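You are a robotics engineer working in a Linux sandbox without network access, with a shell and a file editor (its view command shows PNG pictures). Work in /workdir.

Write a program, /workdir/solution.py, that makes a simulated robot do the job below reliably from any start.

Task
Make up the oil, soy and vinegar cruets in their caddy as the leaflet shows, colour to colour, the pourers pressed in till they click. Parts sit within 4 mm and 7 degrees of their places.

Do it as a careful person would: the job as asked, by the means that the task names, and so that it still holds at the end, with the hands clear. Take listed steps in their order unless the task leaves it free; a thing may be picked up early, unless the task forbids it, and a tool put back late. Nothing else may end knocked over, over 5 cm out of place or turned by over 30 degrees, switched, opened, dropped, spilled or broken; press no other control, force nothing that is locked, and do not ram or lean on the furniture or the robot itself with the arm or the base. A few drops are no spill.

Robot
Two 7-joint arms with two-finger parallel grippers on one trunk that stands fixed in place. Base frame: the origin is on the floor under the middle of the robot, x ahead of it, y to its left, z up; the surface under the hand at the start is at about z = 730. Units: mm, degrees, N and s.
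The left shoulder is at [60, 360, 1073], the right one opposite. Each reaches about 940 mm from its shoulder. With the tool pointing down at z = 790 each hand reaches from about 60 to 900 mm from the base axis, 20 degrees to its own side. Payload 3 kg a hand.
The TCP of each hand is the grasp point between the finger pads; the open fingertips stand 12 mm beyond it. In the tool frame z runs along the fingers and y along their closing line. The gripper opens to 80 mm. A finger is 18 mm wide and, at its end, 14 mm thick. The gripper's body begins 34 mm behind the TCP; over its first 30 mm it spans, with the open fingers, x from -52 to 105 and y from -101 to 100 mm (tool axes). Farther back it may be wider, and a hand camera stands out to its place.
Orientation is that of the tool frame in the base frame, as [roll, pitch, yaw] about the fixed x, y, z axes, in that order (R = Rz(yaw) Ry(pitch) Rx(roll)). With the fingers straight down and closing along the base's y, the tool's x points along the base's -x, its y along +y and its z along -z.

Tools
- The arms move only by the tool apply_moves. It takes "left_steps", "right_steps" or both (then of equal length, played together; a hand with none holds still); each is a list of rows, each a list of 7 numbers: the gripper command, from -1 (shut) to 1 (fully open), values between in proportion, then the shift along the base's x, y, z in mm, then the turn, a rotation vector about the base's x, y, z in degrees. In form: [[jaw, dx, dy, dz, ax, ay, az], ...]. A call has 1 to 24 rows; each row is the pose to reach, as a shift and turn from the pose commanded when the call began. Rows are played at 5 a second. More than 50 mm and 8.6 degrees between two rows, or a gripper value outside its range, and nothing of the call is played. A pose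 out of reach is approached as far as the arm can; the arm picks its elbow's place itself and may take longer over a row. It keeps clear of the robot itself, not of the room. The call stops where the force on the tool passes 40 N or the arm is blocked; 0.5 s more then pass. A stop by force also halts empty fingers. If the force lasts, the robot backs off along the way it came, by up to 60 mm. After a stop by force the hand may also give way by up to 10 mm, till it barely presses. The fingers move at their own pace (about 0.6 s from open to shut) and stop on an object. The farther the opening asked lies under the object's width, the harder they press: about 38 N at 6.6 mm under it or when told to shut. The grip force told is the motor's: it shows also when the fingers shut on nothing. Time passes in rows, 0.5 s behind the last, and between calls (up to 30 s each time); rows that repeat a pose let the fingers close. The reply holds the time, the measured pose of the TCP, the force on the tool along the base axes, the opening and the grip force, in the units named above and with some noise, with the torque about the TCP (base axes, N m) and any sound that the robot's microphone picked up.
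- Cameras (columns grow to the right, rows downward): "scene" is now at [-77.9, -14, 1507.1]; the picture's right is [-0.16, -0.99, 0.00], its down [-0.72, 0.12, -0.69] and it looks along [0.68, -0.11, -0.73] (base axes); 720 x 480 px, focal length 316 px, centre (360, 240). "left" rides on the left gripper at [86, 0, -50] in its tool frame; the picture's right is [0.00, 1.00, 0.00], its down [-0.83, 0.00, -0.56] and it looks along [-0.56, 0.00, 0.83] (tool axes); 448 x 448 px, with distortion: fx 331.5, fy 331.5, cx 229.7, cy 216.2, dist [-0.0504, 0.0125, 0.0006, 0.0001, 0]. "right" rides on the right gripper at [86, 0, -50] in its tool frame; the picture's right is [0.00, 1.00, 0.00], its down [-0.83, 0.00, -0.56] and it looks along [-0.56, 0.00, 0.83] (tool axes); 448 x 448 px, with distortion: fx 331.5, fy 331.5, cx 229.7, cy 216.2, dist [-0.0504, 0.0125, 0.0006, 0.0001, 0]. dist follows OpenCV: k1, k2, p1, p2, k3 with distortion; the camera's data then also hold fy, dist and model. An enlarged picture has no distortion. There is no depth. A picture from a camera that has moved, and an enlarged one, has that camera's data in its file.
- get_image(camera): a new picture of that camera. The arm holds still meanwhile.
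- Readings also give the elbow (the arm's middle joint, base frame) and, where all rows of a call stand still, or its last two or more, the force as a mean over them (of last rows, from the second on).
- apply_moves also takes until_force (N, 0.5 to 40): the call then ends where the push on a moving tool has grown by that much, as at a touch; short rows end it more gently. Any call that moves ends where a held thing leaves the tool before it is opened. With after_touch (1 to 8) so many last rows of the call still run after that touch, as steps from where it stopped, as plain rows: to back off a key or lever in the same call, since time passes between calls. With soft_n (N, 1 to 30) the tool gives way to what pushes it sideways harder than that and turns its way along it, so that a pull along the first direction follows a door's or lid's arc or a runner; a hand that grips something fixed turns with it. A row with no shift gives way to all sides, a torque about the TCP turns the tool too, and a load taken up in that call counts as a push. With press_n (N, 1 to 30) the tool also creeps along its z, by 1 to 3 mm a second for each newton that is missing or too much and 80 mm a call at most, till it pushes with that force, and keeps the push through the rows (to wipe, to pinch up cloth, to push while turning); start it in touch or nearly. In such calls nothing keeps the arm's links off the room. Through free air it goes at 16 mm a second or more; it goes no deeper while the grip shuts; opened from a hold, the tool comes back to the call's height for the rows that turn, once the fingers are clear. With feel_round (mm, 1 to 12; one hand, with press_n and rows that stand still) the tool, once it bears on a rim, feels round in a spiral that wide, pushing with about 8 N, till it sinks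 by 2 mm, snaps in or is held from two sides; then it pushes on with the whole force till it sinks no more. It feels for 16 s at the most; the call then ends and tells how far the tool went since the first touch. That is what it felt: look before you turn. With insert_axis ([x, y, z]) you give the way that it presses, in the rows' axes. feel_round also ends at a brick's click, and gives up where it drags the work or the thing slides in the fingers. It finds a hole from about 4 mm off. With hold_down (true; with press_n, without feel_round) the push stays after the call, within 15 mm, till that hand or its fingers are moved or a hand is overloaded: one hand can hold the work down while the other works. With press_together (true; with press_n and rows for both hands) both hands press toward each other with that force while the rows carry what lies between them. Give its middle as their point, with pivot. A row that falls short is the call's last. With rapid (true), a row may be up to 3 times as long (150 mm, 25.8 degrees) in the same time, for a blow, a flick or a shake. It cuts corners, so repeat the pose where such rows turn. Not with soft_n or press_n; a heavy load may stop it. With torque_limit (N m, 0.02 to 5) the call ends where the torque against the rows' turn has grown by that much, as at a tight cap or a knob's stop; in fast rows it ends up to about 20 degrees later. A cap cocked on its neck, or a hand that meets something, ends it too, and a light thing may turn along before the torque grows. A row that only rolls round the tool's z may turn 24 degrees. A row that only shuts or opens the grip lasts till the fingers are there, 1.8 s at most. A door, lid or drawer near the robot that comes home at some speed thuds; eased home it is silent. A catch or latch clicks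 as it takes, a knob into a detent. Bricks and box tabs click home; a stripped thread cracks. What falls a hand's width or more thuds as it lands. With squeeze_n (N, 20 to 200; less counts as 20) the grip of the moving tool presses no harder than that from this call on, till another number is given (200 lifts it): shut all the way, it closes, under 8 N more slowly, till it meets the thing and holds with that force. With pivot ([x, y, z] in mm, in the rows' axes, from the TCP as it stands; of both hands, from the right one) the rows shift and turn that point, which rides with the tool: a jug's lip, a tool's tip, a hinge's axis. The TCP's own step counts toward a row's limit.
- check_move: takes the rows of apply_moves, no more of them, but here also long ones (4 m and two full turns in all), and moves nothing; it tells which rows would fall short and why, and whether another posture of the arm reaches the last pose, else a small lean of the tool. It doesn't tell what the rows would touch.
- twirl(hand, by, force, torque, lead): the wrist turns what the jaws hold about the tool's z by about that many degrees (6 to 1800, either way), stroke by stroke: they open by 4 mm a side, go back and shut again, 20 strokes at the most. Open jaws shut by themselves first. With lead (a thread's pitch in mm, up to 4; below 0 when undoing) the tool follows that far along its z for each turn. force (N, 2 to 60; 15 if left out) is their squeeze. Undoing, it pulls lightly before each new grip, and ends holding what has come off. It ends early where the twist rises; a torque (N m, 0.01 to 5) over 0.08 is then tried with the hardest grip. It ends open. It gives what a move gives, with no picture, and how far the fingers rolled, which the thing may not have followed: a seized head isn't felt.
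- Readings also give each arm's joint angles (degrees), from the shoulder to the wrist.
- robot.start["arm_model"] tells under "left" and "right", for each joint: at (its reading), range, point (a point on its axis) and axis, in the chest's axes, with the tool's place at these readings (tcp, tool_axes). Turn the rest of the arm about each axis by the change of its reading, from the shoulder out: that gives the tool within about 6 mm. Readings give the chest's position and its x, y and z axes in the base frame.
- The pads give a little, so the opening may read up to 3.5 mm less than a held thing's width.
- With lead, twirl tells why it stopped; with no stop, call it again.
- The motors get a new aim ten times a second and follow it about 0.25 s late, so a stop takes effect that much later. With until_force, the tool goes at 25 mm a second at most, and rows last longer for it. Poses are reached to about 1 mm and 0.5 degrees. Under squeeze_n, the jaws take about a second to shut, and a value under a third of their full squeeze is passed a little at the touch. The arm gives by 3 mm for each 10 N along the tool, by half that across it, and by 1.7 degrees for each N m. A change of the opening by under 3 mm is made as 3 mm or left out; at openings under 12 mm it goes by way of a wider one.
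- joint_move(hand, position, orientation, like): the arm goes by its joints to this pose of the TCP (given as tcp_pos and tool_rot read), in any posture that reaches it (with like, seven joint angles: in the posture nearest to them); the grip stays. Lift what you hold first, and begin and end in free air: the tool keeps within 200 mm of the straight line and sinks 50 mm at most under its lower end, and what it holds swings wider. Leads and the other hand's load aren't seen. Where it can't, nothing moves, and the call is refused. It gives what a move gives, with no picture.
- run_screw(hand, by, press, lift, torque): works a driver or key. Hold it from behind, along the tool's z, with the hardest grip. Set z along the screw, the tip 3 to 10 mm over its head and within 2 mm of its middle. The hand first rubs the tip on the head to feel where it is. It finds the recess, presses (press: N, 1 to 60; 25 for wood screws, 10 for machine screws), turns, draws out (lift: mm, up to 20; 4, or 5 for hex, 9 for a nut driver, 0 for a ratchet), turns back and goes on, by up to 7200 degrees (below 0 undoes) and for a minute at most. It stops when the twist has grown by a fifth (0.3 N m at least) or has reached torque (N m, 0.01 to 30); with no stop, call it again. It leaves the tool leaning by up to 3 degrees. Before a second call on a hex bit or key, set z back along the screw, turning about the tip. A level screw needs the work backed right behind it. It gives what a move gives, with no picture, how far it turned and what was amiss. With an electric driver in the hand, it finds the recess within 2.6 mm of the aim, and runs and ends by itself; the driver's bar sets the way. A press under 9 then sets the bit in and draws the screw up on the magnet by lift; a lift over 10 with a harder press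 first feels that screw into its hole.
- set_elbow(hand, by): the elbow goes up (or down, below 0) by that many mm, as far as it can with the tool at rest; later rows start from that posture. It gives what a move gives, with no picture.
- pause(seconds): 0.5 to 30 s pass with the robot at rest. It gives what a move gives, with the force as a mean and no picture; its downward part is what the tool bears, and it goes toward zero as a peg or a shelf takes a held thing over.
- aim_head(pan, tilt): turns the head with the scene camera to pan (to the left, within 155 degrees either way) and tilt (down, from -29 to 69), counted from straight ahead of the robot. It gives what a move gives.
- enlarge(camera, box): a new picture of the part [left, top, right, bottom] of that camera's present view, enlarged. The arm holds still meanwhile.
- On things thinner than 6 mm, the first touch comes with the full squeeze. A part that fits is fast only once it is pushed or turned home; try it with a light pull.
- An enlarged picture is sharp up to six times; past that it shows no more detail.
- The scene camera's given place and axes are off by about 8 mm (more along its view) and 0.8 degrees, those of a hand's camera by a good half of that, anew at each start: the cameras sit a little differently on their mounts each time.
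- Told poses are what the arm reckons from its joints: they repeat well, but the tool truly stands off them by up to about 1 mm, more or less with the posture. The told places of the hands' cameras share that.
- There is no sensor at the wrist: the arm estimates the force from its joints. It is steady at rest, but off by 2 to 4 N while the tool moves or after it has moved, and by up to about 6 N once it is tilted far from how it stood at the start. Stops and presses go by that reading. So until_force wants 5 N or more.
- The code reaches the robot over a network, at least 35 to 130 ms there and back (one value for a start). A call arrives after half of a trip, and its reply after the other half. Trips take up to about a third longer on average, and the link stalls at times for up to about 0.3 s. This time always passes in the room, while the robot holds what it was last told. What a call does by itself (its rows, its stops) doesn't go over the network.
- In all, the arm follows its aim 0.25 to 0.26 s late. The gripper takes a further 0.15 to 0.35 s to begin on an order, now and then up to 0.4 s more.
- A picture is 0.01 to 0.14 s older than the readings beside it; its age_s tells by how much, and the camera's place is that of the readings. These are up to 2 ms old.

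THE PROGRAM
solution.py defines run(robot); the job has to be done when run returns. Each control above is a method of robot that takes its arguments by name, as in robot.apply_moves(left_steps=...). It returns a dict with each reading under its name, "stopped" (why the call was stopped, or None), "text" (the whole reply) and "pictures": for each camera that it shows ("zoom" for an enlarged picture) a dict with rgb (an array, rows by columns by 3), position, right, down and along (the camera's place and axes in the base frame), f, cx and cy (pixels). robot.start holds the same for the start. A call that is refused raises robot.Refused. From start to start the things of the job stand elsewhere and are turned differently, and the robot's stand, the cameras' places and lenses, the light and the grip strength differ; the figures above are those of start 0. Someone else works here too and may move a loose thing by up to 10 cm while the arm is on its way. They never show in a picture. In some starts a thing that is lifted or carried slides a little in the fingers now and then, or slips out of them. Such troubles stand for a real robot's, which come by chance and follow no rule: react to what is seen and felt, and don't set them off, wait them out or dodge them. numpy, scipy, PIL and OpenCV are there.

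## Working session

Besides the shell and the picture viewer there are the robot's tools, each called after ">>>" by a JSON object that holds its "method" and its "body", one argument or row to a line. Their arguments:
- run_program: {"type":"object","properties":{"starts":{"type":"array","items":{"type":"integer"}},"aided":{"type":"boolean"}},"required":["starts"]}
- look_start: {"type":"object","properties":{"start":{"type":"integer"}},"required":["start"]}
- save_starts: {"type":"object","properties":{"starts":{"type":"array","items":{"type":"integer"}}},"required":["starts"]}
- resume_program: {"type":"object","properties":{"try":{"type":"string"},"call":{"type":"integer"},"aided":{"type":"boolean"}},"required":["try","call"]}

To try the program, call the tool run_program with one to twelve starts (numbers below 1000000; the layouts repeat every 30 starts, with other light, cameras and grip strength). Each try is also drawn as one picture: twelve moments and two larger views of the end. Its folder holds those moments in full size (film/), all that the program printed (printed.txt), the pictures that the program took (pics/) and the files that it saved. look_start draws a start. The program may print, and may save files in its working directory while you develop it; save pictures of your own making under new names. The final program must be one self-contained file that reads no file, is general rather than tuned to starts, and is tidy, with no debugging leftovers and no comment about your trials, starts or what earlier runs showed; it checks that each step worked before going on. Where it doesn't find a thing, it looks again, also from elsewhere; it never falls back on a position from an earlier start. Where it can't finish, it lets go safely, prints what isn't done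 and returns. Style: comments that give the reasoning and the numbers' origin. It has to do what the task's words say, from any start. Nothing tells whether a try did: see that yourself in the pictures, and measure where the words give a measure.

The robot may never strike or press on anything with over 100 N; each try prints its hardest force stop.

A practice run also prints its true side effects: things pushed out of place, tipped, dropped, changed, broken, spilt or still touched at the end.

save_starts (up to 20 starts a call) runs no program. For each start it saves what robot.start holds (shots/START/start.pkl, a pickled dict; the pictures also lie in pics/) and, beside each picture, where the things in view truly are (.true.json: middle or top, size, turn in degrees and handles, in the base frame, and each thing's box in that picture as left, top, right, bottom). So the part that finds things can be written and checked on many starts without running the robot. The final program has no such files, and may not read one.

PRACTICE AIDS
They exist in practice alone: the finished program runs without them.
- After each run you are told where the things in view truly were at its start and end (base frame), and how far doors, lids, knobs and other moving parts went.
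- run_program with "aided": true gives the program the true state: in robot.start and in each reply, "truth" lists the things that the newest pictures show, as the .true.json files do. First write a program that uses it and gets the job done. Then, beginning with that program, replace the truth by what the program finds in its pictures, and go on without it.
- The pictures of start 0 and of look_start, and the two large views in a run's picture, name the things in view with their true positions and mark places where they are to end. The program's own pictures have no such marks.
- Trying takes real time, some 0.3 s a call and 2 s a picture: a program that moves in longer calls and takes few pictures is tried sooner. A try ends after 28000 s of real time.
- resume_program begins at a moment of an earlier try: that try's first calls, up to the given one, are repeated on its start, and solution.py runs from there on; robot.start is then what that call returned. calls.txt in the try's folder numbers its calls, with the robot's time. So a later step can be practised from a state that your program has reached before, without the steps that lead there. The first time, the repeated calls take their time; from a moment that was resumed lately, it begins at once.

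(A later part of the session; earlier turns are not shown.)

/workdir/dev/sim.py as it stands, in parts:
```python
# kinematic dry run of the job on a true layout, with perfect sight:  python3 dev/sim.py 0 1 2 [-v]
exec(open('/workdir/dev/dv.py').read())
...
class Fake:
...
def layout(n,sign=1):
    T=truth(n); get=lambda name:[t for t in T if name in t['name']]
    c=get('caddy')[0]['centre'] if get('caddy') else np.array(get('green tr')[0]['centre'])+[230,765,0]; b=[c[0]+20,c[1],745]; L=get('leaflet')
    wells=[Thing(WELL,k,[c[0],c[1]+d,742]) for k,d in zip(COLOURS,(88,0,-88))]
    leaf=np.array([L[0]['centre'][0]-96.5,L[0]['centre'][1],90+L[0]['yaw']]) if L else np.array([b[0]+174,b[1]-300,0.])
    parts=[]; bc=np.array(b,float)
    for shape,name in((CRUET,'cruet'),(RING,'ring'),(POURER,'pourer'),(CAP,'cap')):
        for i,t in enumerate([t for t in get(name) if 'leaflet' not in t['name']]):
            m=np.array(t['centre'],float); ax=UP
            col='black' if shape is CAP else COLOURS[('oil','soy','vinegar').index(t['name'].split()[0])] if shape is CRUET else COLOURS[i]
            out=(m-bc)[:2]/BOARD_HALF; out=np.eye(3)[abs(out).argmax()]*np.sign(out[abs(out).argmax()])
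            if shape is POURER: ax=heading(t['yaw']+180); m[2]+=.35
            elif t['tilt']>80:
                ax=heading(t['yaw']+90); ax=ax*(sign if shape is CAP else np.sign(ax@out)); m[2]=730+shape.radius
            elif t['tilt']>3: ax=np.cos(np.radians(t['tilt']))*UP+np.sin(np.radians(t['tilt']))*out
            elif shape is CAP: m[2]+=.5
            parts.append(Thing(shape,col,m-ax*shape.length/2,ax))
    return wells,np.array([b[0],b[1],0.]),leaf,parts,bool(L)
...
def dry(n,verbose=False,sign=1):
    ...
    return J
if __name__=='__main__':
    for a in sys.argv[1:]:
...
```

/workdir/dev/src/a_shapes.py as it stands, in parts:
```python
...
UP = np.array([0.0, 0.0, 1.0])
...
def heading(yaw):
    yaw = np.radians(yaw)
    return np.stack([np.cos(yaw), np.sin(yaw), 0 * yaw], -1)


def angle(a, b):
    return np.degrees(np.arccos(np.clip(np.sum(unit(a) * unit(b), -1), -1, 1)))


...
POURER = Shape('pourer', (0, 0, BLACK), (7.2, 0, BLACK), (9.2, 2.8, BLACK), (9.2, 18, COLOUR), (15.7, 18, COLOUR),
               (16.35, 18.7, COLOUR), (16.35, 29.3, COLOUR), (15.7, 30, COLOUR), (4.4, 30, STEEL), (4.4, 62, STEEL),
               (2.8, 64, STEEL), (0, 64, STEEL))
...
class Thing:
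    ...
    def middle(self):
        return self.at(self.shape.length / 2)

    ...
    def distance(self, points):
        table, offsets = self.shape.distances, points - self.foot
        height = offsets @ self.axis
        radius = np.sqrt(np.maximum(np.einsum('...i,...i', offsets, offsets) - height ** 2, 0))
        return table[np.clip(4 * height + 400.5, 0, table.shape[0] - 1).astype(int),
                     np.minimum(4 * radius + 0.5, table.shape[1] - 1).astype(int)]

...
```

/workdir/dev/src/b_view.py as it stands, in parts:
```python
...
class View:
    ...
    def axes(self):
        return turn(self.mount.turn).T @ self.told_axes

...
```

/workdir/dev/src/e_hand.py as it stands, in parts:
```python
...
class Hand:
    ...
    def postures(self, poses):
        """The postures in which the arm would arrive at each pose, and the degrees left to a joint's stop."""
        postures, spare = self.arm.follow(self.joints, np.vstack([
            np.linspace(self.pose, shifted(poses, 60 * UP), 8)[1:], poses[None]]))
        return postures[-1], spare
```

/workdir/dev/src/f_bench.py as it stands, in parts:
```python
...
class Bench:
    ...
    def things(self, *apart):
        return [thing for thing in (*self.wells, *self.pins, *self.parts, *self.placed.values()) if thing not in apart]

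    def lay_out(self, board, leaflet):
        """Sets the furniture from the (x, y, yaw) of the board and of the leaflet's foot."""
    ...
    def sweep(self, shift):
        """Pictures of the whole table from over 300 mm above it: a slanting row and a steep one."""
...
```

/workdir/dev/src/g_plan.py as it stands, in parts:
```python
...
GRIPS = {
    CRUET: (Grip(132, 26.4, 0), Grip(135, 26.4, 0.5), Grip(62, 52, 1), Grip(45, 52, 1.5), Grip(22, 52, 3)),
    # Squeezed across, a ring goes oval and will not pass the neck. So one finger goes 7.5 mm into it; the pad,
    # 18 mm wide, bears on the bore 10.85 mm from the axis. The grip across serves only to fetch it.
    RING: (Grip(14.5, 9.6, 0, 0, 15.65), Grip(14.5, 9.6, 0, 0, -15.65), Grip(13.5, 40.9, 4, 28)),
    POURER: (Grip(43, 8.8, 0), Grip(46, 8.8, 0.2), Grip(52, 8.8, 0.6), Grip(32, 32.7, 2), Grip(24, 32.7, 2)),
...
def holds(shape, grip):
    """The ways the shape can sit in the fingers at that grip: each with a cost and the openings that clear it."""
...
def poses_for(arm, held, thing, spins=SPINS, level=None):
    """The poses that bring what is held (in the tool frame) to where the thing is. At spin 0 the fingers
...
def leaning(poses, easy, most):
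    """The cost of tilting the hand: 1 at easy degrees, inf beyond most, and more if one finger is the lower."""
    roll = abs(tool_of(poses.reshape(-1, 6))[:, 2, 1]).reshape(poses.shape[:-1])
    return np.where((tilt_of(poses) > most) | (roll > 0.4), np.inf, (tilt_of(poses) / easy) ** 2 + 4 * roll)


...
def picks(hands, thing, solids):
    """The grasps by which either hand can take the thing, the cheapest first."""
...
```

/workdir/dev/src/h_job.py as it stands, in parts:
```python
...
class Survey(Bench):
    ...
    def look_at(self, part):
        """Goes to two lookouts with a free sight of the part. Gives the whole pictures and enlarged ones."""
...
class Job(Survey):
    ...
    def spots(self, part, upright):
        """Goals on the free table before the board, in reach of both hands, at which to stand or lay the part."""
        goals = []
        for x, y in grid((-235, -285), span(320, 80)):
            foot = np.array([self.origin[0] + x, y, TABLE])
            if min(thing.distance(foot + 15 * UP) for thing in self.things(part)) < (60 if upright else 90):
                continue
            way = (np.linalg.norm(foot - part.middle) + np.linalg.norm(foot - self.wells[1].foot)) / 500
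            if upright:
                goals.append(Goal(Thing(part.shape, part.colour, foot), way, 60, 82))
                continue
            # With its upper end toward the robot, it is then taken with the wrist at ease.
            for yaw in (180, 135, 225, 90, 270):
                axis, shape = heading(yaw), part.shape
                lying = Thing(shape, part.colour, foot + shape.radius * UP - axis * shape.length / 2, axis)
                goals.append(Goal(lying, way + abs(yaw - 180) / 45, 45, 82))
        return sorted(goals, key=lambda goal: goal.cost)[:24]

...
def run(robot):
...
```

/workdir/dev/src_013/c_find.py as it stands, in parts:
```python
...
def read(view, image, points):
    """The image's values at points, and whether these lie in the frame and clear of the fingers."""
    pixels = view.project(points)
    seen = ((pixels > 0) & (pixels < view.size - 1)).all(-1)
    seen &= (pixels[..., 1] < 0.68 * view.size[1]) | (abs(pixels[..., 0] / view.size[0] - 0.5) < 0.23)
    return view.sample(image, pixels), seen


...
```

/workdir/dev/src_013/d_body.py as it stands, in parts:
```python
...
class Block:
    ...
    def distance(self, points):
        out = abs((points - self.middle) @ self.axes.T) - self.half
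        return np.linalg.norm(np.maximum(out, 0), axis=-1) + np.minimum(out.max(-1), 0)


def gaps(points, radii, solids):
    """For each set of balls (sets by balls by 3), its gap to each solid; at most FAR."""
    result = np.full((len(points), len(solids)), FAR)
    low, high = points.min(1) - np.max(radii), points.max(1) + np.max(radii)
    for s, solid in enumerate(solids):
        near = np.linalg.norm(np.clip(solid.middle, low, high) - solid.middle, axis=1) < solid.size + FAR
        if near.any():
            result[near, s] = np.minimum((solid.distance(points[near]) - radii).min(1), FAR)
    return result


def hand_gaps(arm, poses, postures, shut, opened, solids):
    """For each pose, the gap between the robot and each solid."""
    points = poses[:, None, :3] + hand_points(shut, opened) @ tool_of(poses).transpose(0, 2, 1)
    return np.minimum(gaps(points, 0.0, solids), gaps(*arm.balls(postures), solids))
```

```bash
cd /workdir && export OMP_NUM_THREADS=1 OPENBLAS_NUM_THREADS=1 && python3 - <<'EOF'
def sub(path, old, new):
    s=open(path).read(); assert s.count(old)==1,(path,old,s.count(old)); open(path,'w').write(s.replace(old,new))
sub('dev/sim.py',"np.array([b[0]+174,b[1]-300,0.])","np.r_[b[:2]+np.array({1:(178,-280),2:(180,-336),4:(180,-280),7:(176,-280),11:(184,-312)}.get(n,(174,-300))),0]")
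sub('dev/src/h_job.py','''            if min(thing.distance(foot + 15 * UP)''','''            if not all(375 < np.linalg.norm((foot - hand.arm.shoulder)[:2]) < 765 for hand in self.hands):
                continue
            if min(thing.distance(foot + 15 * UP)''')
EOF
cat > /tmp/prof.py <<'EOF'
import sys; sys.argv=['x']
src=open('/workdir/dev/sim.py').read().replace("if __name__=='__main__':","if False:")
exec(src)
import cProfile,pstats
cProfile.run('dry(2,True)','/tmp/prof')
pstats.Stats('/tmp/prof').sort_stats('cumtime').print_stats(32)
EOF
python3 /tmp/prof.py 2>&1 | cut -c1-180
```

```text
start 2: parts 12 placed 10 moves 14 {'move': 288, 'unwind': 2} spare 7 cpu 78 leaflet False
    DBG early red cruet [752. 194. 812.] 0.07499999999999997
    DBG early green cruet [664. 229. 812.] 0.07499999999999993
    DBG early red pourer [ 883.   -210.    751.35] []
    Setback: there is no way to take the red pourer
    DBG early green pourer [ 674.   -441.    758.35] 2.7375
    DBG early blue pourer [ 712.   -512.    758.35] 1.0349922847024242
    DBG early black cap [ 734.  -174.   757.5] 1.6082846565048263
    DBG early black cap [ 821.  -448.   757.5] 0.06606684588329986
    DBG early black cap [ 772.  -498.   757.5] 0.1848085840071334
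    DBG red cruet: seat left cost 0.3 (132, 26.4, 0, 0, 0) 42.4 [752. 194. 876.   0.  -0. -15.]
    DBG green cruet: seat left cost 0.3 (132, 26.4, 0, 0, 0) 42.4 [664. 229. 876.   0.  -0. -15.]
    DBG blue cruet: seat right cost 0.3 (132, 26.4, 0, 0, 0) 42.4 [565. 115. 876.   0.   0.  45.]
    DBG red ring: seat right cost 4.2 (14.5, 9.6, 0, 0, -15.65) 17.0 [ 549.17 -118.45  758.5     0.      0.     30.  ]
    DBG green ring: seat right cost 4.4 (14.5, 9.6, 0, 0, -15.65) 17.0 [ 583.05 -446.88  758.5     0.     -0.    -15.  ]
    DBG blue ring: seat right cost 8.8 (14.5, 9.6, 0, 0, 15.65) 17.0 [ 493.04 -357.88  755.21    0.    -26.    165.  ]
    Setback: there is no free way for the right hand
    DBG blue ring: seat right cost 4.5 (14.5, 9.6, 0, 0, 15.65) 17.0 [449.07  68.93 746.5    0.     0.    45.  ]
    Setback: there is no way to take the red pourer
    Setback: there is no way to take the red pourer
    Setback: there is no way to take the red pourer
    Setback: there is no way to take the red pourer
    DBG green pourer: stand right cost 7.6 (32, 32.7, 2, 0, 0) 48.7 held [-25.16   0.    22.85] [ 0.88  0.   -0.47] [ 674.05 -441.94  766.72   27.96    1.47   93.  ]
    DBG green pourer: seat left cost 0.6 (43, 8.8, 0, 0, 0) 24.8 [ 438. -240.  775.    0.   -0.  -60.]
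    DBG blue pourer: stand right cost 4.8 (52, 8.8, 0.6, 0, 0) 24.8 held [-50.64   0.    14.28] [ 0.98  0.   -0.17] [ 695.13 -523.38  763.62    5.59   -8.29   34.  ]
    DBG blue pourer: seat right cost 2.6 (43, 8.8, 0, 0, 0) 24.8 [ 438. -240.  775.    0.    0.   15.]
    Setback: there is no way to take the red pourer
    Setback: there is no way to take the red pourer
    Setback: there is no way to take the red pourer
    Setback: there is no way to take the red pourer
    Setback: there is no way to take the red pourer
    DBG black cap: stand right cost 3.0 (22, 17, 0, 15.5, 0) 33 held [-11.     0.    21.05] [ 0.5   0.   -0.87] [ 734.71 -174.71  765.73   21.21   21.21  -45.  ]
    DBG black cap: seat left cost 0.8 (22, 17, 0, 15.5, 0) 33 [ 438. -160.  754.    0.   -0.  -60.]
    DBG black cap: seat right cost 0.1 (22, 17, 0, 15.5, 0) 33 [ 821. -448.  766.    0.   -0.   -0.]
Fri Jan  1 18:09:37 2027    /tmp/prof

         20394086 function calls (20393392 primitive calls) in 77.635 seconds

   Ordered by: cumulative time
   List reduced from 407 to 32 due to restriction <32>

   ncalls  tottime  percall  cumtime  percall filename:lineno(function)
        1    0.000    0.000   77.636   77.636 {built-in method builtins.exec}
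        1    0.000    0.000   77.636   77.636 <string>:1(<module>)
        1    0.000    0.000   77.636   77.636 <string>:57(dry)
        1    0.001    0.001   77.632   77.632 /workdir/dev/src/h_job.py:411(work)
       25    0.000    0.000   63.222    2.529 /workdir/dev/src/h_job.py:387(attempt)
       24    0.002    0.000   62.297    2.596 /workdir/dev/src/h_job.py:341(shift)
       23    0.001    0.000   61.415    2.670 /workdir/dev/src/h_job.py:368(advance)
      699    0.311    0.000   54.494    0.078 /workdir/dev/src/g_plan.py:58(rate)
      757    1.094    0.001   54.457    0.072 /workdir/dev/src/d_body.py:135(hand_gaps)
     1707    2.109    0.001   53.070    0.031 /workdir/dev/src/d_body.py:124(gaps)
       32    0.111    0.003   50.028    1.563 /workdir/dev/src/g_plan.py:92(picks)
     8838    9.480    0.001   37.711    0.004 /workdir/dev/src/d_body.py:119(distance)
   398721   32.090    0.000   32.090    0.000 {method 'reduce' of 'numpy.ufunc' objects}
    10923    0.017    0.000   20.994    0.002 {method 'max' of 'numpy.ndarray' objects}
     1456    1.249    0.001   15.790    0.011 /workdir/dev/src/d_body.py:66(follow)
        1    0.000    0.000   15.299   15.299 /workdir/dev/src/h_job.py:401(fetch_early)
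  115/103    0.003    0.000   12.564    0.122 /workdir/dev/src/f_bench.py:69(travel)
      123    0.021    0.000   11.597    0.094 /workdir/dev/src/f_bench.py:45(route)
      479    0.029    0.000   10.357    0.022 /workdir/dev/src/g_plan.py:81(places)
      646    0.011    0.000    9.443    0.015 /workdir/dev/src/e_hand.py:123(postures)
       46    0.003    0.000    9.309    0.202 /workdir/dev/src/g_plan.py:112(best_plan)
       15    0.000    0.000    8.545    0.570 /workdir/dev/src/h_job.py:249(carry)
       11    0.001    0.000    6.851    0.623 /workdir/dev/src/h_job.py:316(fit_in)
    17065    4.710    0.000    6.836    0.000 /workdir/dev/src/a_shapes.py:117(distance)
       11    0.001    0.000    6.713    0.610 /workdir/dev/src/h_job.py:280(insert)
       24    0.001    0.000    6.449    0.269 /workdir/dev/src/h_job.py:124(inspect)
       24    0.003    0.000    6.439    0.268 /workdir/dev/src/h_job.py:102(look_at)
    27533    2.985    0.000    5.864    0.000 /workdir/dev/src/d_body.py:55(chain)
    26194    1.273    0.000    5.836    0.000 /workdir/dev/src/a_shapes.py:24(turn_of)
    17232    0.289    0.000    5.250    0.000 /workdir/dev/src/g_plan.py:41(poses_for)
```

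```bash
cd /workdir && export OMP_NUM_THREADS=1 OPENBLAS_NUM_THREADS=1 && python3 - <<'EOF'
def sub(path, old, new):
    s=open(path).read(); assert s.count(old)==1,(path,old,s.count(old)); open(path,'w').write(s.replace(old,new))
sub('dev/sim.py',"ax=heading(t['yaw']+180); m[2]+=.35","ax=heading(t['yaw']+180)*np.sin(np.radians(t['tilt']))+UP*np.cos(np.radians(t['tilt'])); m[2]+=.35")
f='dev/src/d_body.py'
sub(f,'''        out = abs((points - self.middle) @ self.axes.T) - self.half
        return np.linalg.norm(np.maximum(out, 0), axis=-1) + np.minimum(out.max(-1), 0)
''','''        offsets = points - self.middle
        out = np.array([abs(offsets @ axis) - half for axis, half in zip(self.axes, self.half)])
        return np.linalg.norm(np.maximum(out, 0), axis=0) + np.minimum(out.max(0), 0)
''')
sub(f,'''    low, high = points.min(1) - np.max(radii), points.max(1) + np.max(radii)
''','''    columns = points.transpose(0, 2, 1).copy()
    low, high = columns.min(2) - np.max(radii), columns.max(2) + np.max(radii)
''')
EOF
cat > /tmp/dbg.py <<'EOF'
import sys; sys.argv=['x']
src=open('/workdir/dev/sim.py').read().replace("if __name__=='__main__':","if False:")
exec(src)
def setup(n):
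    R=Fake(n); J=R.job=Job(R); wells,board,leaf,parts,hasL=layout(n)
    J.sweep(0); J.wells=wells; J.lay_out(board,leaf); J.parts=parts
    return J
EOF
cat > /tmp/d1.py <<'EOF'
exec(open('/tmp/dbg.py').read())
J=setup(2); part=[p for p in J.parts if p.middle[0]>870][0]; print(part,part.foot,part.axis)
hand=J.hands[1]; J.look_at(part); solids=J.blocks+J.things(part)
t=time.time(); g=picks(J.hands,part,solids); print(len(g),time.time()-t)
for p in g[:10]: print(p.cost,p.hand.side,tuple(p.grip),p.held.axis,p.pose)
for grip in GRIPS[POURER]:
    for held,extra,op in holds(POURER,grip):
        poses=poses_for(hand.arm,held,part); ok=np.isfinite(leaning(poses,30,53))
        if not ok.any(): continue
        post,spare=hand.postures(poses[ok]); room=hand_gaps(hand.arm,poses[ok],post,grip.width,op[0],solids)
        i=np.argmax(np.minimum(spare,8)+room.min(1))
        print(grip.height,round(angle(held.axis,-UP)*np.sign(held.axis[0])),extra,poses[ok][i],round(spare[i]),room[i].min().round(1),room[i].argmin())
EOF
python3 /tmp/d1.py | cut -c1-150
```

```text
red pourer [ 855.12 -217.99  737.83] [0.87 0.25 0.42]
4 0.5153648853302002
9.249034094165712 right (46, 8.8, 0.2, 0, 0) [0.97 0.   0.26] [ 890.79 -205.47  764.52   -4.21  -42.38  194.6 ]
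9.524057454267163 right (43, 8.8, 0, 0, 0) [0.97 0.   0.26] [ 889.71 -206.67  760.36   -4.21  -42.38  194.6 ]
9.575861718373258 right (43, 8.8, 0, 0, 0) [0.97 0.   0.26] [ 888.18 -206.22  763.25   -4.21  -42.38  194.6 ]
9.75785872081569 right (46, 8.8, 0.2, 0, 0) [0.97 0.   0.26] [ 892.32 -205.92  761.63   -4.21  -42.38  194.6 ]
43 -105 0.30249999999999994 [ 889.71 -206.67  760.36   -4.21  -42.38   14.6 ] 27 -5.8 2
43 -105 1.2099999999999997 [ 888.18 -206.22  763.25   -4.21  -42.38   14.6 ] 27 -5.9 2
43 -90 0.0 [ 891.66 -206.98  757.75   -8.15  -27.73   12.66] 22 -8.5 1
43 -90 0.30249999999999994 [ 890.13 -206.53  760.64   -8.15  -27.73   12.66] 23 -5.8 1
43 -90 1.2099999999999997 [ 888.59 -206.08  763.53   -8.15  -27.73   12.66] 24 -3.1 1
43 -80 0.0 [ 891.97 -206.9   757.87  -10.4   -17.89   11.43] -99 -15.3 1
43 -80 0.30249999999999994 [ 890.44 -206.45  760.76  -10.4   -17.89   11.43] 0 -12.6 1
43 -80 1.2099999999999997 [ 888.91 -206.    763.65  -10.4   -17.89   11.43] 4 -9.9 1
43 -70 0.0 [ 892.31 -206.83  757.93  -12.37   -7.98   10.23] -99 -22.5 1
43 -70 0.30249999999999994 [ 890.78 -206.38  760.82  -12.37   -7.98   10.23] -99 -19.8 1
43 -70 1.2099999999999997 [ 889.25 -205.93  763.71  -12.37   -7.98   10.23] -99 -17.1 1
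43 70 0.0 [ 892.31 -206.83  757.93  -12.37   -7.98  190.23] -99 -22.5 1
43 70 0.30249999999999994 [ 890.78 -206.38  760.82  -12.37   -7.98  190.23] -99 -19.8 1
43 70 1.2099999999999997 [ 889.25 -205.93  763.71  -12.37   -7.98  190.23] -99 -17.1 1
43 80 0.0 [ 891.97 -206.9   757.87  -10.4   -17.89  191.43] -99 -15.3 1
43 80 0.30249999999999994 [ 890.44 -206.45  760.76  -10.4   -17.89  191.43] -4 -12.6 1
43 80 1.2099999999999997 [ 888.91 -206.    763.65  -10.4   -17.89  191.43] 1 -9.9 1
43 90 0.0 [ 891.66 -206.98  757.75   -8.15  -27.73  192.66] 19 -8.5 1
43 90 0.30249999999999994 [ 890.13 -206.53  760.64   -8.15  -27.73  192.66] 20 -5.8 1
43 90 1.2099999999999997 [ 888.59 -206.08  763.53   -8.15  -27.73  192.66] 22 -3.1 1
43 105 0.30249999999999994 [ 889.71 -206.67  760.36   -4.21  -42.38  194.6 ] 26 2.2 1
43 105 1.2099999999999997 [ 888.18 -206.22  763.25   -4.21  -42.38  194.6 ] 27 2.7 1
46 -105 0.0 [ 893.85 -206.37  758.74   -4.21  -42.38   14.6 ] 25 -5.8 2
46 -105 0.30249999999999994 [ 892.32 -205.92  761.63   -4.21  -42.38   14.6 ] 26 -6.0 2
46 -105 1.2099999999999997 [ 890.79 -205.47  764.52   -4.21  -42.38   14.6 ] 27 -4.9 2
46 -90 0.0 [ 894.27 -206.23  759.02   -8.15  -27.73   12.66] 20 -10.2 1
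46 -90 0.30249999999999994 [ 892.74 -205.78  761.91   -8.15  -27.73   12.66] 22 -7.5 1
46 -90 1.2099999999999997 [ 891.21 -205.33  764.8    -8.15  -27.73   12.66] 23 -4.8 1
46 -80 0.0 [ 894.59 -206.15  759.14  -10.4   -17.89   11.43] -99 -17.0 1
46 -80 0.30249999999999994 [ 893.06 -205.7   762.03  -10.4   -17.89   11.43] -99 -14.3 1
46 -80 1.2099999999999997 [ 891.53 -205.25  764.92  -10.4   -17.89   11.43] -2 -11.6 1
46 -70 0.0 [ 894.92 -206.08  759.2   -12.37   -7.98   10.23] -99 -24.2 1
46 -70 0.30249999999999994 [ 893.39 -205.63  762.09  -12.37   -7.98   10.23] -99 -21.5 1
46 -70 1.2099999999999997 [ 891.86 -205.18  764.98  -12.37   -7.98   10.23] -99 -18.8 1
46 -62 0.0 [ 895.2  -206.03  759.21  -13.75   -0.03    9.27] -99 -30.0 1
46 -62 0.30249999999999994 [ 893.67 -205.58  762.1   -13.75   -0.03    9.27] -99 -27.3 1
46 -62 1.2099999999999997 [ 892.14 -205.13  764.99  -13.75   -0.03    9.27] -99 -24.6 1
46 -57 0.0 [ 895.37 -206.    759.2   -14.52    4.96    8.68] -99 -33.6 1
46 -57 0.30249999999999994 [ 893.84 -205.55  762.08  -14.52    4.96    8.68] -99 -30.9 1
46 -57 1.2099999999999997 [ 892.31 -205.1   764.97  -14.52    4.96    8.68] -99 -28.2 1
46 -52 0.0 [ 895.54 -205.98  759.17  -15.22    9.96    8.08] -99 -37.2 1
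46 -52 0.30249999999999994 [ 894.01 -205.53  762.06  -15.22    9.96    8.08] -99 -34.5 1
46 -52 1.2099999999999997 [ 892.48 -205.08  764.94  -15.22    9.96    8.08] -99 -31.8 1
46 -45 0.0 [ 895.77 -205.96  759.1   -16.08   16.98    7.23] -99 -42.1 1
46 -45 0.30249999999999994 [ 894.24 -205.51  761.99  -16.08   16.98    7.23] -99 -39.4 1
46 -45 1.2099999999999997 [ 892.71 -205.06  764.88  -16.08   16.98    7.23] -99 -36.7 1
46 -30 0.0 [ 896.24 -205.93  758.87  -17.46   32.07    5.34] -99 -50.9 1
46 -20 0.0 [ 896.52 -205.94  758.66  -17.98   42.18    4.  ] -99 -52.0 1
46 20 0.0 [ 896.52 -205.94  758.66  -17.98   42.18  184.  ] -99 -52.0 1
46 30 0.0 [ 896.24 -205.93  758.87  -17.46   32.07  185.34] -99 -50.9 1
46 45 0.0 [ 895.77 -205.96  759.1   -16.08   16.98  187.23] -99 -42.1 1
46 45 0.30249999999999994 [ 894.24 -205.51  761.99  -16.08   16.98  187.23] -99 -39.4 1
46 45 1.2099999999999997 [ 892.71 -205.06  764.88  -16.08   16.98  187.23] -99 -36.7 1
46 52 0.0 [ 895.54 -205.98  759.17  -15.22    9.96  188.08] -99 -37.2 1
46 52 0.30249999999999994 [ 894.01 -205.53  762.06  -15.22    9.96  188.08] -99 -34.5 1
46 52 1.2099999999999997 [ 892.48 -205.08  764.94  -15.22    9.96  188.08] -99 -31.8 1
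46 57 0.0 [ 895.37 -206.    759.2   -14.52    4.96  188.68] -99 -33.6 1
46 57 0.30249999999999994 [ 893.84 -205.55  762.08  -14.52    4.96  188.68] -99 -30.9 1
46 57 1.2099999999999997 [ 892.31 -205.1   764.97  -14.52    4.96  188.68] -99 -28.2 1
46 62 0.0 [ 895.2  -206.03  759.21  -13.75   -0.03  189.27] -99 -30.0 1
46 62 0.30249999999999994 [ 893.67 -205.58  762.1   -13.75   -0.03  189.27] -99 -27.3 1
46 62 1.2099999999999997 [ 892.14 -205.13  764.99  -13.75   -0.03  189.27] -99 -24.6 1
46 70 0.0 [ 894.92 -206.08  759.2   -12.37   -7.98  190.23] -99 -24.2 1
46 70 0.30249999999999994 [ 893.39 -205.63  762.09  -12.37   -7.98  190.23] -99 -21.5 1
46 70 1.2099999999999997 [ 891.86 -205.18  764.98  -12.37   -7.98  190.23] -99 -18.8 1
46 80 0.0 [ 894.59 -206.15  759.14  -10.4   -17.89  191.43] -99 -17.0 1
46 80 0.30249999999999994 [ 893.06 -205.7   762.03  -10.4   -17.89  191.43] -99 -14.3 1
46 80 1.2099999999999997 [ 891.53 -205.25  764.92  -10.4   -17.89  191.43] -5 -11.6 1
46 90 0.0 [ 894.27 -206.23  759.02   -8.15  -27.73  192.66] 17 -10.2 1
46 90 0.30249999999999994 [ 892.74 -205.78  761.91   -8.15  -27.73  192.66] 19 -7.5 1
46 90 1.2099999999999997 [ 891.21 -205.33  764.8    -8.15  -27.73  192.66] 20 -4.8 1
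46 105 0.0 [ 893.85 -206.37  758.74   -4.21  -42.38  194.6 ] 25 -1.0 1
46 105 0.30249999999999994 [ 892.32 -205.92  761.63   -4.21  -42.38  194.6 ] 25 1.7 1
46 105 1.2099999999999997 [ 890.79 -205.47  764.52   -4.21  -42.38  194.6 ] 26 3.4 1
52 -105 0.0 [ 899.08 -204.87  761.27   -4.21  -42.38   14.6 ] 25 -5.6 2
52 -105 0.30249999999999994 [ 897.55 -204.42  764.16   -4.21  -42.38   14.6 ] 25 -5.3 2
52 -105 1.2099999999999997 [ 896.02 -203.97  767.05   -4.21  -42.38   14.6 ] 26 -2.4 2
52 -90 0.0 [ 899.5  -204.73  761.55   -8.15  -27.73   12.66] 17 -13.6 1
52 -90 0.30249999999999994 [ 897.97 -204.28  764.44   -8.15  -27.73   12.66] 18 -10.9 1
52 -90 1.2099999999999997 [ 896.44 -203.83  767.33   -8.15  -27.73   12.66] 20 -8.2 1
52 -80 0.0 [ 899.81 -204.65  761.67  -10.4   -17.89   11.43] -99 -20.5 1
52 -80 0.30249999999999994 [ 898.28 -204.2   764.56  -10.4   -17.89   11.43] -99 -17.8 1
52 -80 1.2099999999999997 [ 896.75 -203.75  767.45  -10.4   -17.89   11.43] -99 -15.1 1
52 -70 0.0 [ 900.15 -204.58  761.74  -12.37   -7.98   10.23] -99 -27.6 1
52 -70 0.30249999999999994 [ 898.62 -204.13  764.63  -12.37   -7.98   10.23] -99 -24.9 1
52 -70 1.2099999999999997 [ 897.09 -203.68  767.51  -12.37   -7.98   10.23] -99 -22.2 1
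52 -62 0.0 [ 900.42 -204.53  761.75  -13.75   -0.03    9.27] -99 -33.4 1
52 -62 0.30249999999999994 [ 898.89 -204.08  764.63  -13.75   -0.03    9.27] -99 -30.7 1
52 -62 1.2099999999999997 [ 897.36 -203.63  767.52  -13.75   -0.03    9.27] -99 -28.0 1
52 -57 0.0 [ 900.6  -204.5   761.73  -14.52    4.96    8.68] -99 -37.0 1
52 -57 0.30249999999999994 [ 899.06 -204.05  764.62  -14.52    4.96    8.68] -99 -34.3 1
52 -57 1.2099999999999997 [ 897.53 -203.6   767.51  -14.52    4.96    8.68] -99 -31.6 1
52 -52 0.0 [ 900.77 -204.48  761.7   -15.22    9.96    8.08] -99 -40.6 1
52 -52 0.30249999999999994 [ 899.24 -204.03  764.59  -15.22    9.96    8.08] -99 -37.9 1
52 -52 1.2099999999999997 [ 897.71 -203.58  767.48  -15.22    9.96    8.08] -99 -35.2 1
52 -45 0.0 [ 901.   -204.46  761.64  -16.08   16.98    7.23] -99 -45.5 1
52 -45 0.30249999999999994 [ 899.47 -204.01  764.53  -16.08   16.98    7.23] -99 -42.8 1
52 -45 1.2099999999999997 [ 897.94 -203.56  767.42  -16.08   16.98    7.23] -99 -40.1 1
52 -30 0.0 [ 901.47 -204.43  761.41  -17.46   32.07    5.34] -99 -49.4 1
52 -20 0.0 [ 901.74 -204.44  761.2   -17.98   42.18    4.  ] -99 -50.5 1
52 20 0.0 [ 901.74 -204.44  761.2   -17.98   42.18  184.  ] -99 -50.5 1
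52 30 0.0 [ 901.47 -204.43  761.41  -17.46   32.07  185.34] -99 -49.4 1
52 45 0.0 [ 901.   -204.46  761.64  -16.08   16.98  187.23] -99 -45.5 1
52 45 0.30249999999999994 [ 899.47 -204.01  764.53  -16.08   16.98  187.23] -99 -42.8 1
52 45 1.2099999999999997 [ 897.94 -203.56  767.42  -16.08   16.98  187.23] -99 -40.1 1
52 52 0.0 [ 900.77 -204.48  761.7   -15.22    9.96  188.08] -99 -40.6 1
52 52 0.30249999999999994 [ 899.24 -204.03  764.59  -15.22    9.96  188.08] -99 -37.9 1
52 52 1.2099999999999997 [ 897.71 -203.58  767.48  -15.22    9.96  188.08] -99 -35.2 1
52 57 0.0 [ 900.6  -204.5   761.73  -14.52    4.96  188.68] -99 -37.0 1
52 57 0.30249999999999994 [ 899.06 -204.05  764.62  -14.52    4.96  188.68] -99 -34.3 1
52 57 1.2099999999999997 [ 897.53 -203.6   767.51  -14.52    4.96  188.68] -99 -31.6 1
52 62 0.0 [ 900.42 -204.53  761.75  -13.75   -0.03  189.27] -99 -33.4 1
52 62 0.30249999999999994 [ 898.89 -204.08  764.63  -13.75   -0.03  189.27] -99 -30.7 1
52 62 1.2099999999999997 [ 897.36 -203.63  767.52  -13.75   -0.03  189.27] -99 -28.0 1
52 70 0.0 [ 900.15 -204.58  761.74  -12.37   -7.98  190.23] -99 -27.6 1
52 70 0.30249999999999994 [ 898.62 -204.13  764.63  -12.37   -7.98  190.23] -99 -24.9 1
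52 70 1.2099999999999997 [ 897.09 -203.68  767.51  -12.37   -7.98  190.23] -99 -22.2 1
52 80 0.0 [ 899.81 -204.65  761.67  -10.4   -17.89  191.43] -99 -20.5 1
52 80 0.30249999999999994 [ 898.28 -204.2   764.56  -10.4   -17.89  191.43] -99 -17.8 1
52 80 1.2099999999999997 [ 896.75 -203.75  767.45  -10.4   -17.89  191.43] -99 -15.1 1
52 90 0.0 [ 899.5  -204.73  761.55   -8.15  -27.73  192.66] 14 -13.6 1
52 90 0.30249999999999994 [ 897.97 -204.28  764.44   -8.15  -27.73  192.66] 16 -10.9 1
52 90 1.2099999999999997 [ 896.44 -203.83  767.33   -8.15  -27.73  192.66] 17 -8.2 1
52 105 0.0 [ 899.08 -204.87  761.27   -4.21  -42.38  194.6 ] 23 -4.5 1
52 105 0.30249999999999994 [ 897.55 -204.42  764.16   -4.21  -42.38  194.6 ] 24 -1.8 1
52 105 1.2099999999999997 [ 896.02 -203.97  767.05   -4.21  -42.38  194.6 ] 25 1.0 1
32 -105 0.0 [ 881.65 -209.87  752.82   -4.21  -42.38   14.6 ] 27 -6.9 1
32 -105 0.30249999999999994 [ 880.12 -209.42  755.71   -4.21  -42.38   14.6 ] 28 -5.8 2
32 -105 1.2099999999999997 [ 878.59 -208.97  758.6    -4.21  -42.38   14.6 ] 28 -5.9 2
32 -90 0.0 [ 882.07 -209.73  753.1    -8.15  -27.73   12.66] 27 -6.9 1
32 -90 0.30249999999999994 [ 880.54 -209.28  755.99   -8.15  -27.73   12.66] 28 -5.7 1
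32 -90 1.2099999999999997 [ 879.01 -208.83  758.88   -8.15  -27.73   12.66] 29 -4.9 1
32 -80 0.0 [ 882.39 -209.64  753.22  -10.4   -17.89   11.43] 11 -9.1 1
32 -80 0.30249999999999994 [ 880.86 -209.2   756.11  -10.4   -17.89   11.43] 13 -6.3 1
32 -80 1.2099999999999997 [ 879.33 -208.75  759.    -10.4   -17.89   11.43] 15 -5.5 1
32 -70 0.0 [ 882.72 -209.57  753.28  -12.37   -7.98   10.23] -99 -16.2 1
32 -70 0.30249999999999994 [ 881.19 -209.12  756.17  -12.37   -7.98   10.23] -99 -13.5 1
32 -70 1.2099999999999997 [ 879.66 -208.67  759.06  -12.37   -7.98   10.23] -99 -10.8 1
32 -62 0.0 [ 883.   -209.52  753.29  -13.75   -0.03    9.27] -99 -22.0 1
32 -62 0.30249999999999994 [ 881.47 -209.08  756.18  -13.75   -0.03    9.27] -99 -19.3 1
32 -62 1.2099999999999997 [ 879.94 -208.63  759.07  -13.75   -0.03    9.27] -99 -16.6 1
32 -57 0.0 [ 883.17 -209.5   753.28  -14.52    4.96    8.68] -99 -25.6 1
32 -57 0.30249999999999994 [ 881.64 -209.05  756.17  -14.52    4.96    8.68] -99 -22.9 1
32 -57 1.2099999999999997 [ 880.11 -208.6   759.06  -14.52    4.96    8.68] -99 -20.2 1
32 -52 0.0 [ 883.34 -209.48  753.25  -15.22    9.96    8.08] -99 -29.2 1
32 -52 0.30249999999999994 [ 881.81 -209.03  756.14  -15.22    9.96    8.08] -99 -26.5 1
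32 -52 1.2099999999999997 [ 880.28 -208.58  759.03  -15.22    9.96    8.08] -99 -23.8 1
32 -45 0.0 [ 883.58 -209.45  753.19  -16.08   16.98    7.23] -99 -34.1 1
32 -45 0.30249999999999994 [ 882.05 -209.    756.07  -16.08   16.98    7.23] -99 -31.4 1
32 -45 1.2099999999999997 [ 880.52 -208.55  758.96  -16.08   16.98    7.23] -99 -28.7 1
32 -30 0.0 [ 884.05 -209.43  752.96  -17.46   32.07    5.34] -99 -46.1 1
32 -20 0.0 [ 884.32 -209.44  752.74  -17.98   42.18    4.  ] -99 -51.6 1
32 20 0.0 [ 884.32 -209.44  752.74  -17.98   42.18  184.  ] -99 -51.6 1
32 30 0.0 [ 884.05 -209.43  752.96  -17.46   32.07  185.34] -99 -46.1 1
32 45 0.0 [ 883.58 -209.45  753.19  -16.08   16.98  187.23] -99 -34.1 1
32 45 0.30249999999999994 [ 882.05 -209.    756.07  -16.08   16.98  187.23] -99 -31.4 1
32 45 1.2099999999999997 [ 880.52 -208.55  758.96  -16.08   16.98  187.23] -99 -28.7 1
32 52 0.0 [ 883.34 -209.48  753.25  -15.22    9.96  188.08] -99 -29.2 1
32 52 0.30249999999999994 [ 881.81 -209.03  756.14  -15.22    9.96  188.08] -99 -26.5 1
32 52 1.2099999999999997 [ 880.28 -208.58  759.03  -15.22    9.96  188.08] -99 -23.8 1
32 57 0.0 [ 883.17 -209.5   753.28  -14.52    4.96  188.68] -99 -25.6 1
32 57 0.30249999999999994 [ 881.64 -209.05  756.17  -14.52    4.96  188.68] -99 -22.9 1
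32 57 1.2099999999999997 [ 880.11 -208.6   759.06  -14.52    4.96  188.68] -99 -20.2 1
32 62 0.0 [ 883.   -209.52  753.29  -13.75   -0.03  189.27] -99 -22.0 1
32 62 0.30249999999999994 [ 881.47 -209.08  756.18  -13.75   -0.03  189.27] -99 -19.3 1
32 62 1.2099999999999997 [ 879.94 -208.63  759.07  -13.75   -0.03  189.27] -99 -16.6 1
32 70 0.0 [ 882.72 -209.57  753.28  -12.37   -7.98  190.23] -99 -16.2 1
32 70 0.30249999999999994 [ 881.19 -209.12  756.17  -12.37   -7.98  190.23] -99 -13.5 1
32 70 1.2099999999999997 [ 879.66 -208.67  759.06  -12.37   -7.98  190.23] -99 -10.8 1
32 80 0.0 [ 882.39 -209.64  753.22  -10.4   -17.89  191.43] 8 -9.1 1
32 80 0.30249999999999994 [ 880.86 -209.2   756.11  -10.4   -17.89  191.43] 11 -6.3 1
32 80 1.2099999999999997 [ 879.33 -208.75  759.    -10.4   -17.89  191.43] 12 -5.5 1
32 90 0.0 [ 882.07 -209.73  753.1    -8.15  -27.73  192.66] 24 -6.9 1
32 90 0.30249999999999994 [ 880.54 -209.28  755.99   -8.15  -27.73  192.66] 25 -5.7 1
32 90 1.2099999999999997 [ 879.01 -208.83  758.88   -8.15  -27.73  192.66] 26 -4.9 1
32 105 0.0 [ 881.65 -209.87  752.82   -4.21  -42.38  194.6 ] 27 -6.9 1
32 105 0.30249999999999994 [ 880.12 -209.42  755.71   -4.21  -42.38  194.6 ] 28 -5.8 1
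32 105 1.2099999999999997 [ 878.59 -208.97  758.6    -4.21  -42.38  194.6 ] 28 -3.9 1
24 -105 0.0 [ 874.68 -211.86  749.44   -4.21  -42.38   14.6 ] 28 -8.0 0
24 -105 0.30249999999999994 [ 873.15 -211.41  752.33   -4.21  -42.38   14.6 ] 28 -5.7 2
24 -105 1.2099999999999997 [ 871.62 -210.97  755.22   -4.21  -42.38   14.6 ] 29 -6.0 2
24 -90 0.0 [ 875.1  -211.73  749.72   -8.15  -27.73   12.66] 29 -6.3 1
24 -90 0.30249999999999994 [ 873.57 -211.28  752.61   -8.15  -27.73   12.66] 29 -4.8 1
24 -90 1.2099999999999997 [ 872.04 -210.83  755.5    -8.15  -27.73   12.66] 30 -4.3 1
24 -80 0.0 [ 875.42 -211.64  749.84  -10.4   -17.89   11.43] 17 -7.4 1
24 -80 0.30249999999999994 [ 873.89 -211.19  752.73  -10.4   -17.89   11.43] 18 -6.7 1
24 -80 1.2099999999999997 [ 872.36 -210.74  755.62  -10.4   -17.89   11.43] 20 -4.5 1
24 -70 0.0 [ 875.75 -211.57  749.9   -12.37   -7.98   10.23] -99 -11.6 1
24 -70 0.30249999999999994 [ 874.22 -211.12  752.79  -12.37   -7.98   10.23] -99 -8.9 1
24 -70 1.2099999999999997 [ 872.69 -210.67  755.68  -12.37   -7.98   10.23] -99 -6.3 1
24 -62 0.0 [ 876.03 -211.52  749.91  -13.75   -0.03    9.27] -99 -17.4 1
24 -62 0.30249999999999994 [ 874.5  -211.07  752.8   -13.75   -0.03    9.27] -99 -14.7 1
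24 -62 1.2099999999999997 [ 872.97 -210.62  755.69  -13.75   -0.03    9.27] -99 -12.0 1
24 -57 0.0 [ 876.2  -211.5   749.9   -14.52    4.96    8.68] -99 -21.1 1
24 -57 0.30249999999999994 [ 874.67 -211.05  752.79  -14.52    4.96    8.68] -99 -18.4 1
24 -57 1.2099999999999997 [ 873.14 -210.6   755.68  -14.52    4.96    8.68] -99 -15.6 1
24 -52 0.0 [ 876.37 -211.48  749.87  -15.22    9.96    8.08] -99 -24.6 1
24 -52 0.30249999999999994 [ 874.84 -211.03  752.76  -15.22    9.96    8.08] -99 -21.9 1
24 -52 1.2099999999999997 [ 873.31 -210.58  755.65  -15.22    9.96    8.08] -99 -19.2 1
24 -45 0.0 [ 876.61 -211.45  749.8   -16.08   16.98    7.23] -99 -29.5 1
24 -45 0.30249999999999994 [ 875.08 -211.    752.69  -16.08   16.98    7.23] -99 -26.8 1
24 -45 1.2099999999999997 [ 873.55 -210.55  755.58  -16.08   16.98    7.23] -99 -24.1 1
24 -30 0.0 [ 877.08 -211.43  749.58  -17.46   32.07    5.34] -99 -111.4 0
24 30 0.0 [ 877.13 -211.68  749.61   -9.65   33.64  196.  ] -99 -56.6 1
24 45 0.0 [ 876.61 -211.45  749.8   -16.08   16.98  187.23] -99 -29.5 1
24 45 0.30249999999999994 [ 875.08 -211.    752.69  -16.08   16.98  187.23] -99 -26.8 1
24 45 1.2099999999999997 [ 873.55 -210.55  755.58  -16.08   16.98  187.23] -99 -24.1 1
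24 52 0.0 [ 876.37 -211.48  749.87  -15.22    9.96  188.08] -99 -24.6 1
24 52 0.30249999999999994 [ 874.84 -211.03  752.76  -15.22    9.96  188.08] -99 -21.9 1
24 52 1.2099999999999997 [ 873.31 -210.58  755.65  -15.22    9.96  188.08] -99 -19.2 1
24 57 0.0 [ 876.2  -211.5   749.9   -14.52    4.96  188.68] -99 -21.1 1
24 57 0.30249999999999994 [ 874.67 -211.05  752.79  -14.52    4.96  188.68] -99 -18.4 1
24 57 1.2099999999999997 [ 873.14 -210.6   755.68  -14.52    4.96  188.68] -99 -15.6 1
24 62 0.0 [ 876.03 -211.52  749.91  -13.75   -0.03  189.27] -99 -17.4 1
24 62 0.30249999999999994 [ 874.5  -211.07  752.8   -13.75   -0.03  189.27] -99 -14.7 1
24 62 1.2099999999999997 [ 872.97 -210.62  755.69  -13.75   -0.03  189.27] -99 -12.0 1
24 70 0.0 [ 875.75 -211.57  749.9   -12.37   -7.98  190.23] -99 -11.6 1
24 70 0.30249999999999994 [ 874.22 -211.12  752.79  -12.37   -7.98  190.23] -99 -8.9 1
24 70 1.2099999999999997 [ 872.69 -210.67  755.68  -12.37   -7.98  190.23] -99 -6.3 1
24 80 0.0 [ 875.42 -211.64  749.84  -10.4   -17.89  191.43] 14 -7.4 1
24 80 0.30249999999999994 [ 873.89 -211.19  752.73  -10.4   -17.89  191.43] 16 -6.7 1
24 80 1.2099999999999997 [ 872.36 -210.74  755.62  -10.4   -17.89  191.43] 18 -4.5 1
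24 90 0.0 [ 875.1  -211.73  749.72   -8.15  -27.73  192.66] 26 -6.3 1
24 90 0.30249999999999994 [ 873.57 -211.28  752.61   -8.15  -27.73  192.66] 27 -4.8 1
24 90 1.2099999999999997 [ 872.04 -210.83  755.5    -8.15  -27.73  192.66] 28 -4.3 1
24 105 0.0 [ 874.68 -211.86  749.44   -4.21  -42.38  194.6 ] 28 -5.7 1
24 105 0.30249999999999994 [ 873.15 -211.41  752.33   -4.21  -42.38  194.6 ] 29 -4.7 1
24 105 1.2099999999999997 [ 871.62 -210.97  755.22   -4.21  -42.38  194.6 ] 29 -3.9 1
```

```bash
cd /workdir && export OMP_NUM_THREADS=1 OPENBLAS_NUM_THREADS=1 && cat > dev/simall.sh <<'EOF'
#!/bin/sh
# dry-runs the given layouts (default all) on two cores into /tmp/sim/N.txt
export OMP_NUM_THREADS=1 OPENBLAS_NUM_THREADS=1
mkdir -p /tmp/sim; cd /workdir
echo ${@:-$(seq 0 29)} | tr ' ' '\n' | xargs -P2 -I{} sh -c 'python3 dev/sim.py {} -v > /tmp/sim/{}.txt 2>&1'
EOF
cat > dev/simsum.sh <<'EOF'
#!/bin/sh
for n in ${@:-$(seq 0 29)}; do f=/tmp/sim/$n.txt; [ -s $f ] && { grep -v DBG $f | uniq -c | cut -c6-150; grep -E 'cost (9|[1-9][0-9])\.' $f | sed -E 's/ held.*\] \[/ [/' | cut -c1-150; }; done
EOF
chmod +x dev/*.sh; (dev/simall.sh > /dev/null 2>&1 &) ; sleep 570; dev/simsum.sh
```

```text
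 1 start 0: parts 12 placed 12 moves 17 {'move': 311, 'unwind': 5} spare 11 cpu 48 leaflet False
    DBG green pourer: stand right cost 10.7 (46, 8.8, 0.2, 0, 0) 24.8 [ 771.67 -391.74  766.92    4.69    8.83  152.  ]
 1 start 1: parts 12 placed 12 moves 16 {'move': 293, 'unwind': 3} spare 9 cpu 46 leaflet False
 1 start 2: parts 12 placed 12 moves 18 {'move': 335, 'unwind': 2} spare 11 cpu 50 leaflet False
    DBG red pourer: lay right cost 11.0 (46, 8.8, 0.2, 0, 0) 16.200000000000003 [ 890.79 -205.47  764.52   -4.21  -42.38  194.6 ]
    DBG blue ring: stand right cost 12.7 (13.5, 40.9, 4, 28, 0) 56.9 [ 490.16 -373.    752.66    0.    -16.      0.  ]
 1 start 3: parts 12 placed 12 moves 18 {'move': 334, 'unwind': 4} spare 11 cpu 49 leaflet True
 1 start 4: parts 12 placed 10 moves 13 {'move': 276, 'unwind': 6} spare 11 cpu 54 leaflet False
10     Setback: there is no way to take the green pourer
 1 start 5: parts 12 placed 10 moves 13 {'move': 279, 'unwind': 9} spare 3 cpu 49 leaflet False
10     Setback: there is no way to take the red pourer
 1 start 6: parts 12 placed 12 moves 17 {'move': 316, 'unwind': 3} spare 7 cpu 45 leaflet True
    DBG red pourer: stand right cost 9.7 (52, 8.8, 0.6, 0, 0) 24.8 [ 823.63 -101.22  766.63   17.96    0.08  147.32]
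    DBG blue pourer: stand right cost 10.0 (24, 32.7, 2, 0, 0) 48.7 [ 717.   -569.09  752.33   33.     -0.     90.  ]
 1 start 7: parts 12 placed 9 moves 21 {'move': 375, 'unwind': 6} spare 11 cpu 48 leaflet False
    DBG green ring: lay right cost 9.7 (13.5, 40.9, 4, 28, 0) 56.9 [ 494.4  -384.    753.98    0.     39.      0.  ]
    DBG blue pourer: stand right cost 10.1 (52, 8.8, 0.6, 0, 0) 24.8 [ 649.64 -535.94  754.63   12.42  -12.98  -13.32]
 1 start 8: parts 12 placed 12 moves 18 {'move': 336, 'unwind': 10} spare 9 cpu 50 leaflet False
    DBG green pourer: stand left cost 9.1 (52, 8.8, 0.6, 0, 0) 24.8 [ 698.01 -130.14  767.63   -3.51  -17.62  -68.32]
 1 start 9: parts 12 placed 10 moves 13 {'move': 268, 'unwind': 3} spare 7 cpu 46 leaflet False
10     Setback: there is no way to take the red pourer
 1 start 10: parts 12 placed 10 moves 13 {'move': 280, 'unwind': 5} spare 8 cpu 44 leaflet False
10     Setback: there is no way to take the red pourer
    DBG green pourer: lay right cost 14.4 (24, 32.7, 2, 0, 0) 40.1 [ 653.7  -319.93  766.59   -3.66  -20.77   35.99]
 1 start 11: parts 12 placed 12 moves 20 {'move': 367, 'unwind': 5} spare 9 cpu 58 leaflet False
    DBG red cruet: lay left cost 11.2 (22, 52, 3, 0, 0) 68 [888.97 192.7  764.05  13.06 -30.55  -5.04]
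 1 start 12: parts 12 placed 11 moves 24 {'move': 409, 'unwind': 5} spare 11 cpu 49 leaflet False
    DBG black cap: lay left cost 11.5 (15, 17, 0.6, 15.5, 0) 33 [861.82 107.99 746.95   1.05 -19.97   3.  ]
 1 start 13: parts 12 placed 10 moves 15 {'move': 321, 'unwind': 4} spare 9 cpu 61 leaflet False
 9     Setback: there is no way to take the green pourer
 1 start 14: parts 12 placed 12 moves 25 {'move': 434, 'unwind': 9} spare -5 cpu 57 leaflet False
 1       LIMIT left [-4.74] [ 840.  368. 1066.   -0.   -0.   -0.] [-0.78 58.99  0.72 27.26 -0.62 93.64 -0.47]
 1       LIMIT left [-0.69] [ 653.  -20. 1066.   -0.   -0.  -30.] [23.3  29.54 12.42 78.35 -6.37 72.81  6.03]
    DBG black cap: stand left cost 11.2 (25, 17, 0.4, 15.5, 0) 33 [427.41 -80.   746.75  -0.   -33.     0.  ]
 1 start 15: parts 12 placed 12 moves 16 {'move': 303, 'unwind': 4} spare 11 cpu 48 leaflet True
 1 start 16: parts 12 placed 12 moves 17 {'move': 319, 'unwind': 3} spare 15 cpu 50 leaflet True
 1 start 17: parts 12 placed 12 moves 16 {'move': 292, 'unwind': 4} spare 11 cpu 45 leaflet False
 1 start 18: parts 12 placed 10 moves 14 {'move': 297, 'unwind': 7} spare 10 cpu 62 leaflet False
10     Setback: there is no way to take the green pourer
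 1 start 19: parts 12 placed 12 moves 15 {'move': 283, 'unwind': 3} spare 17 cpu 45 leaflet False
 1 start 20: parts 12 placed 12 moves 16 {'move': 305, 'unwind': 5} spare 4 cpu 48 leaflet False
 1 start 21: parts 12 placed 12 moves 16 {'move': 300, 'unwind': 5} spare 11 cpu 53 leaflet False
```

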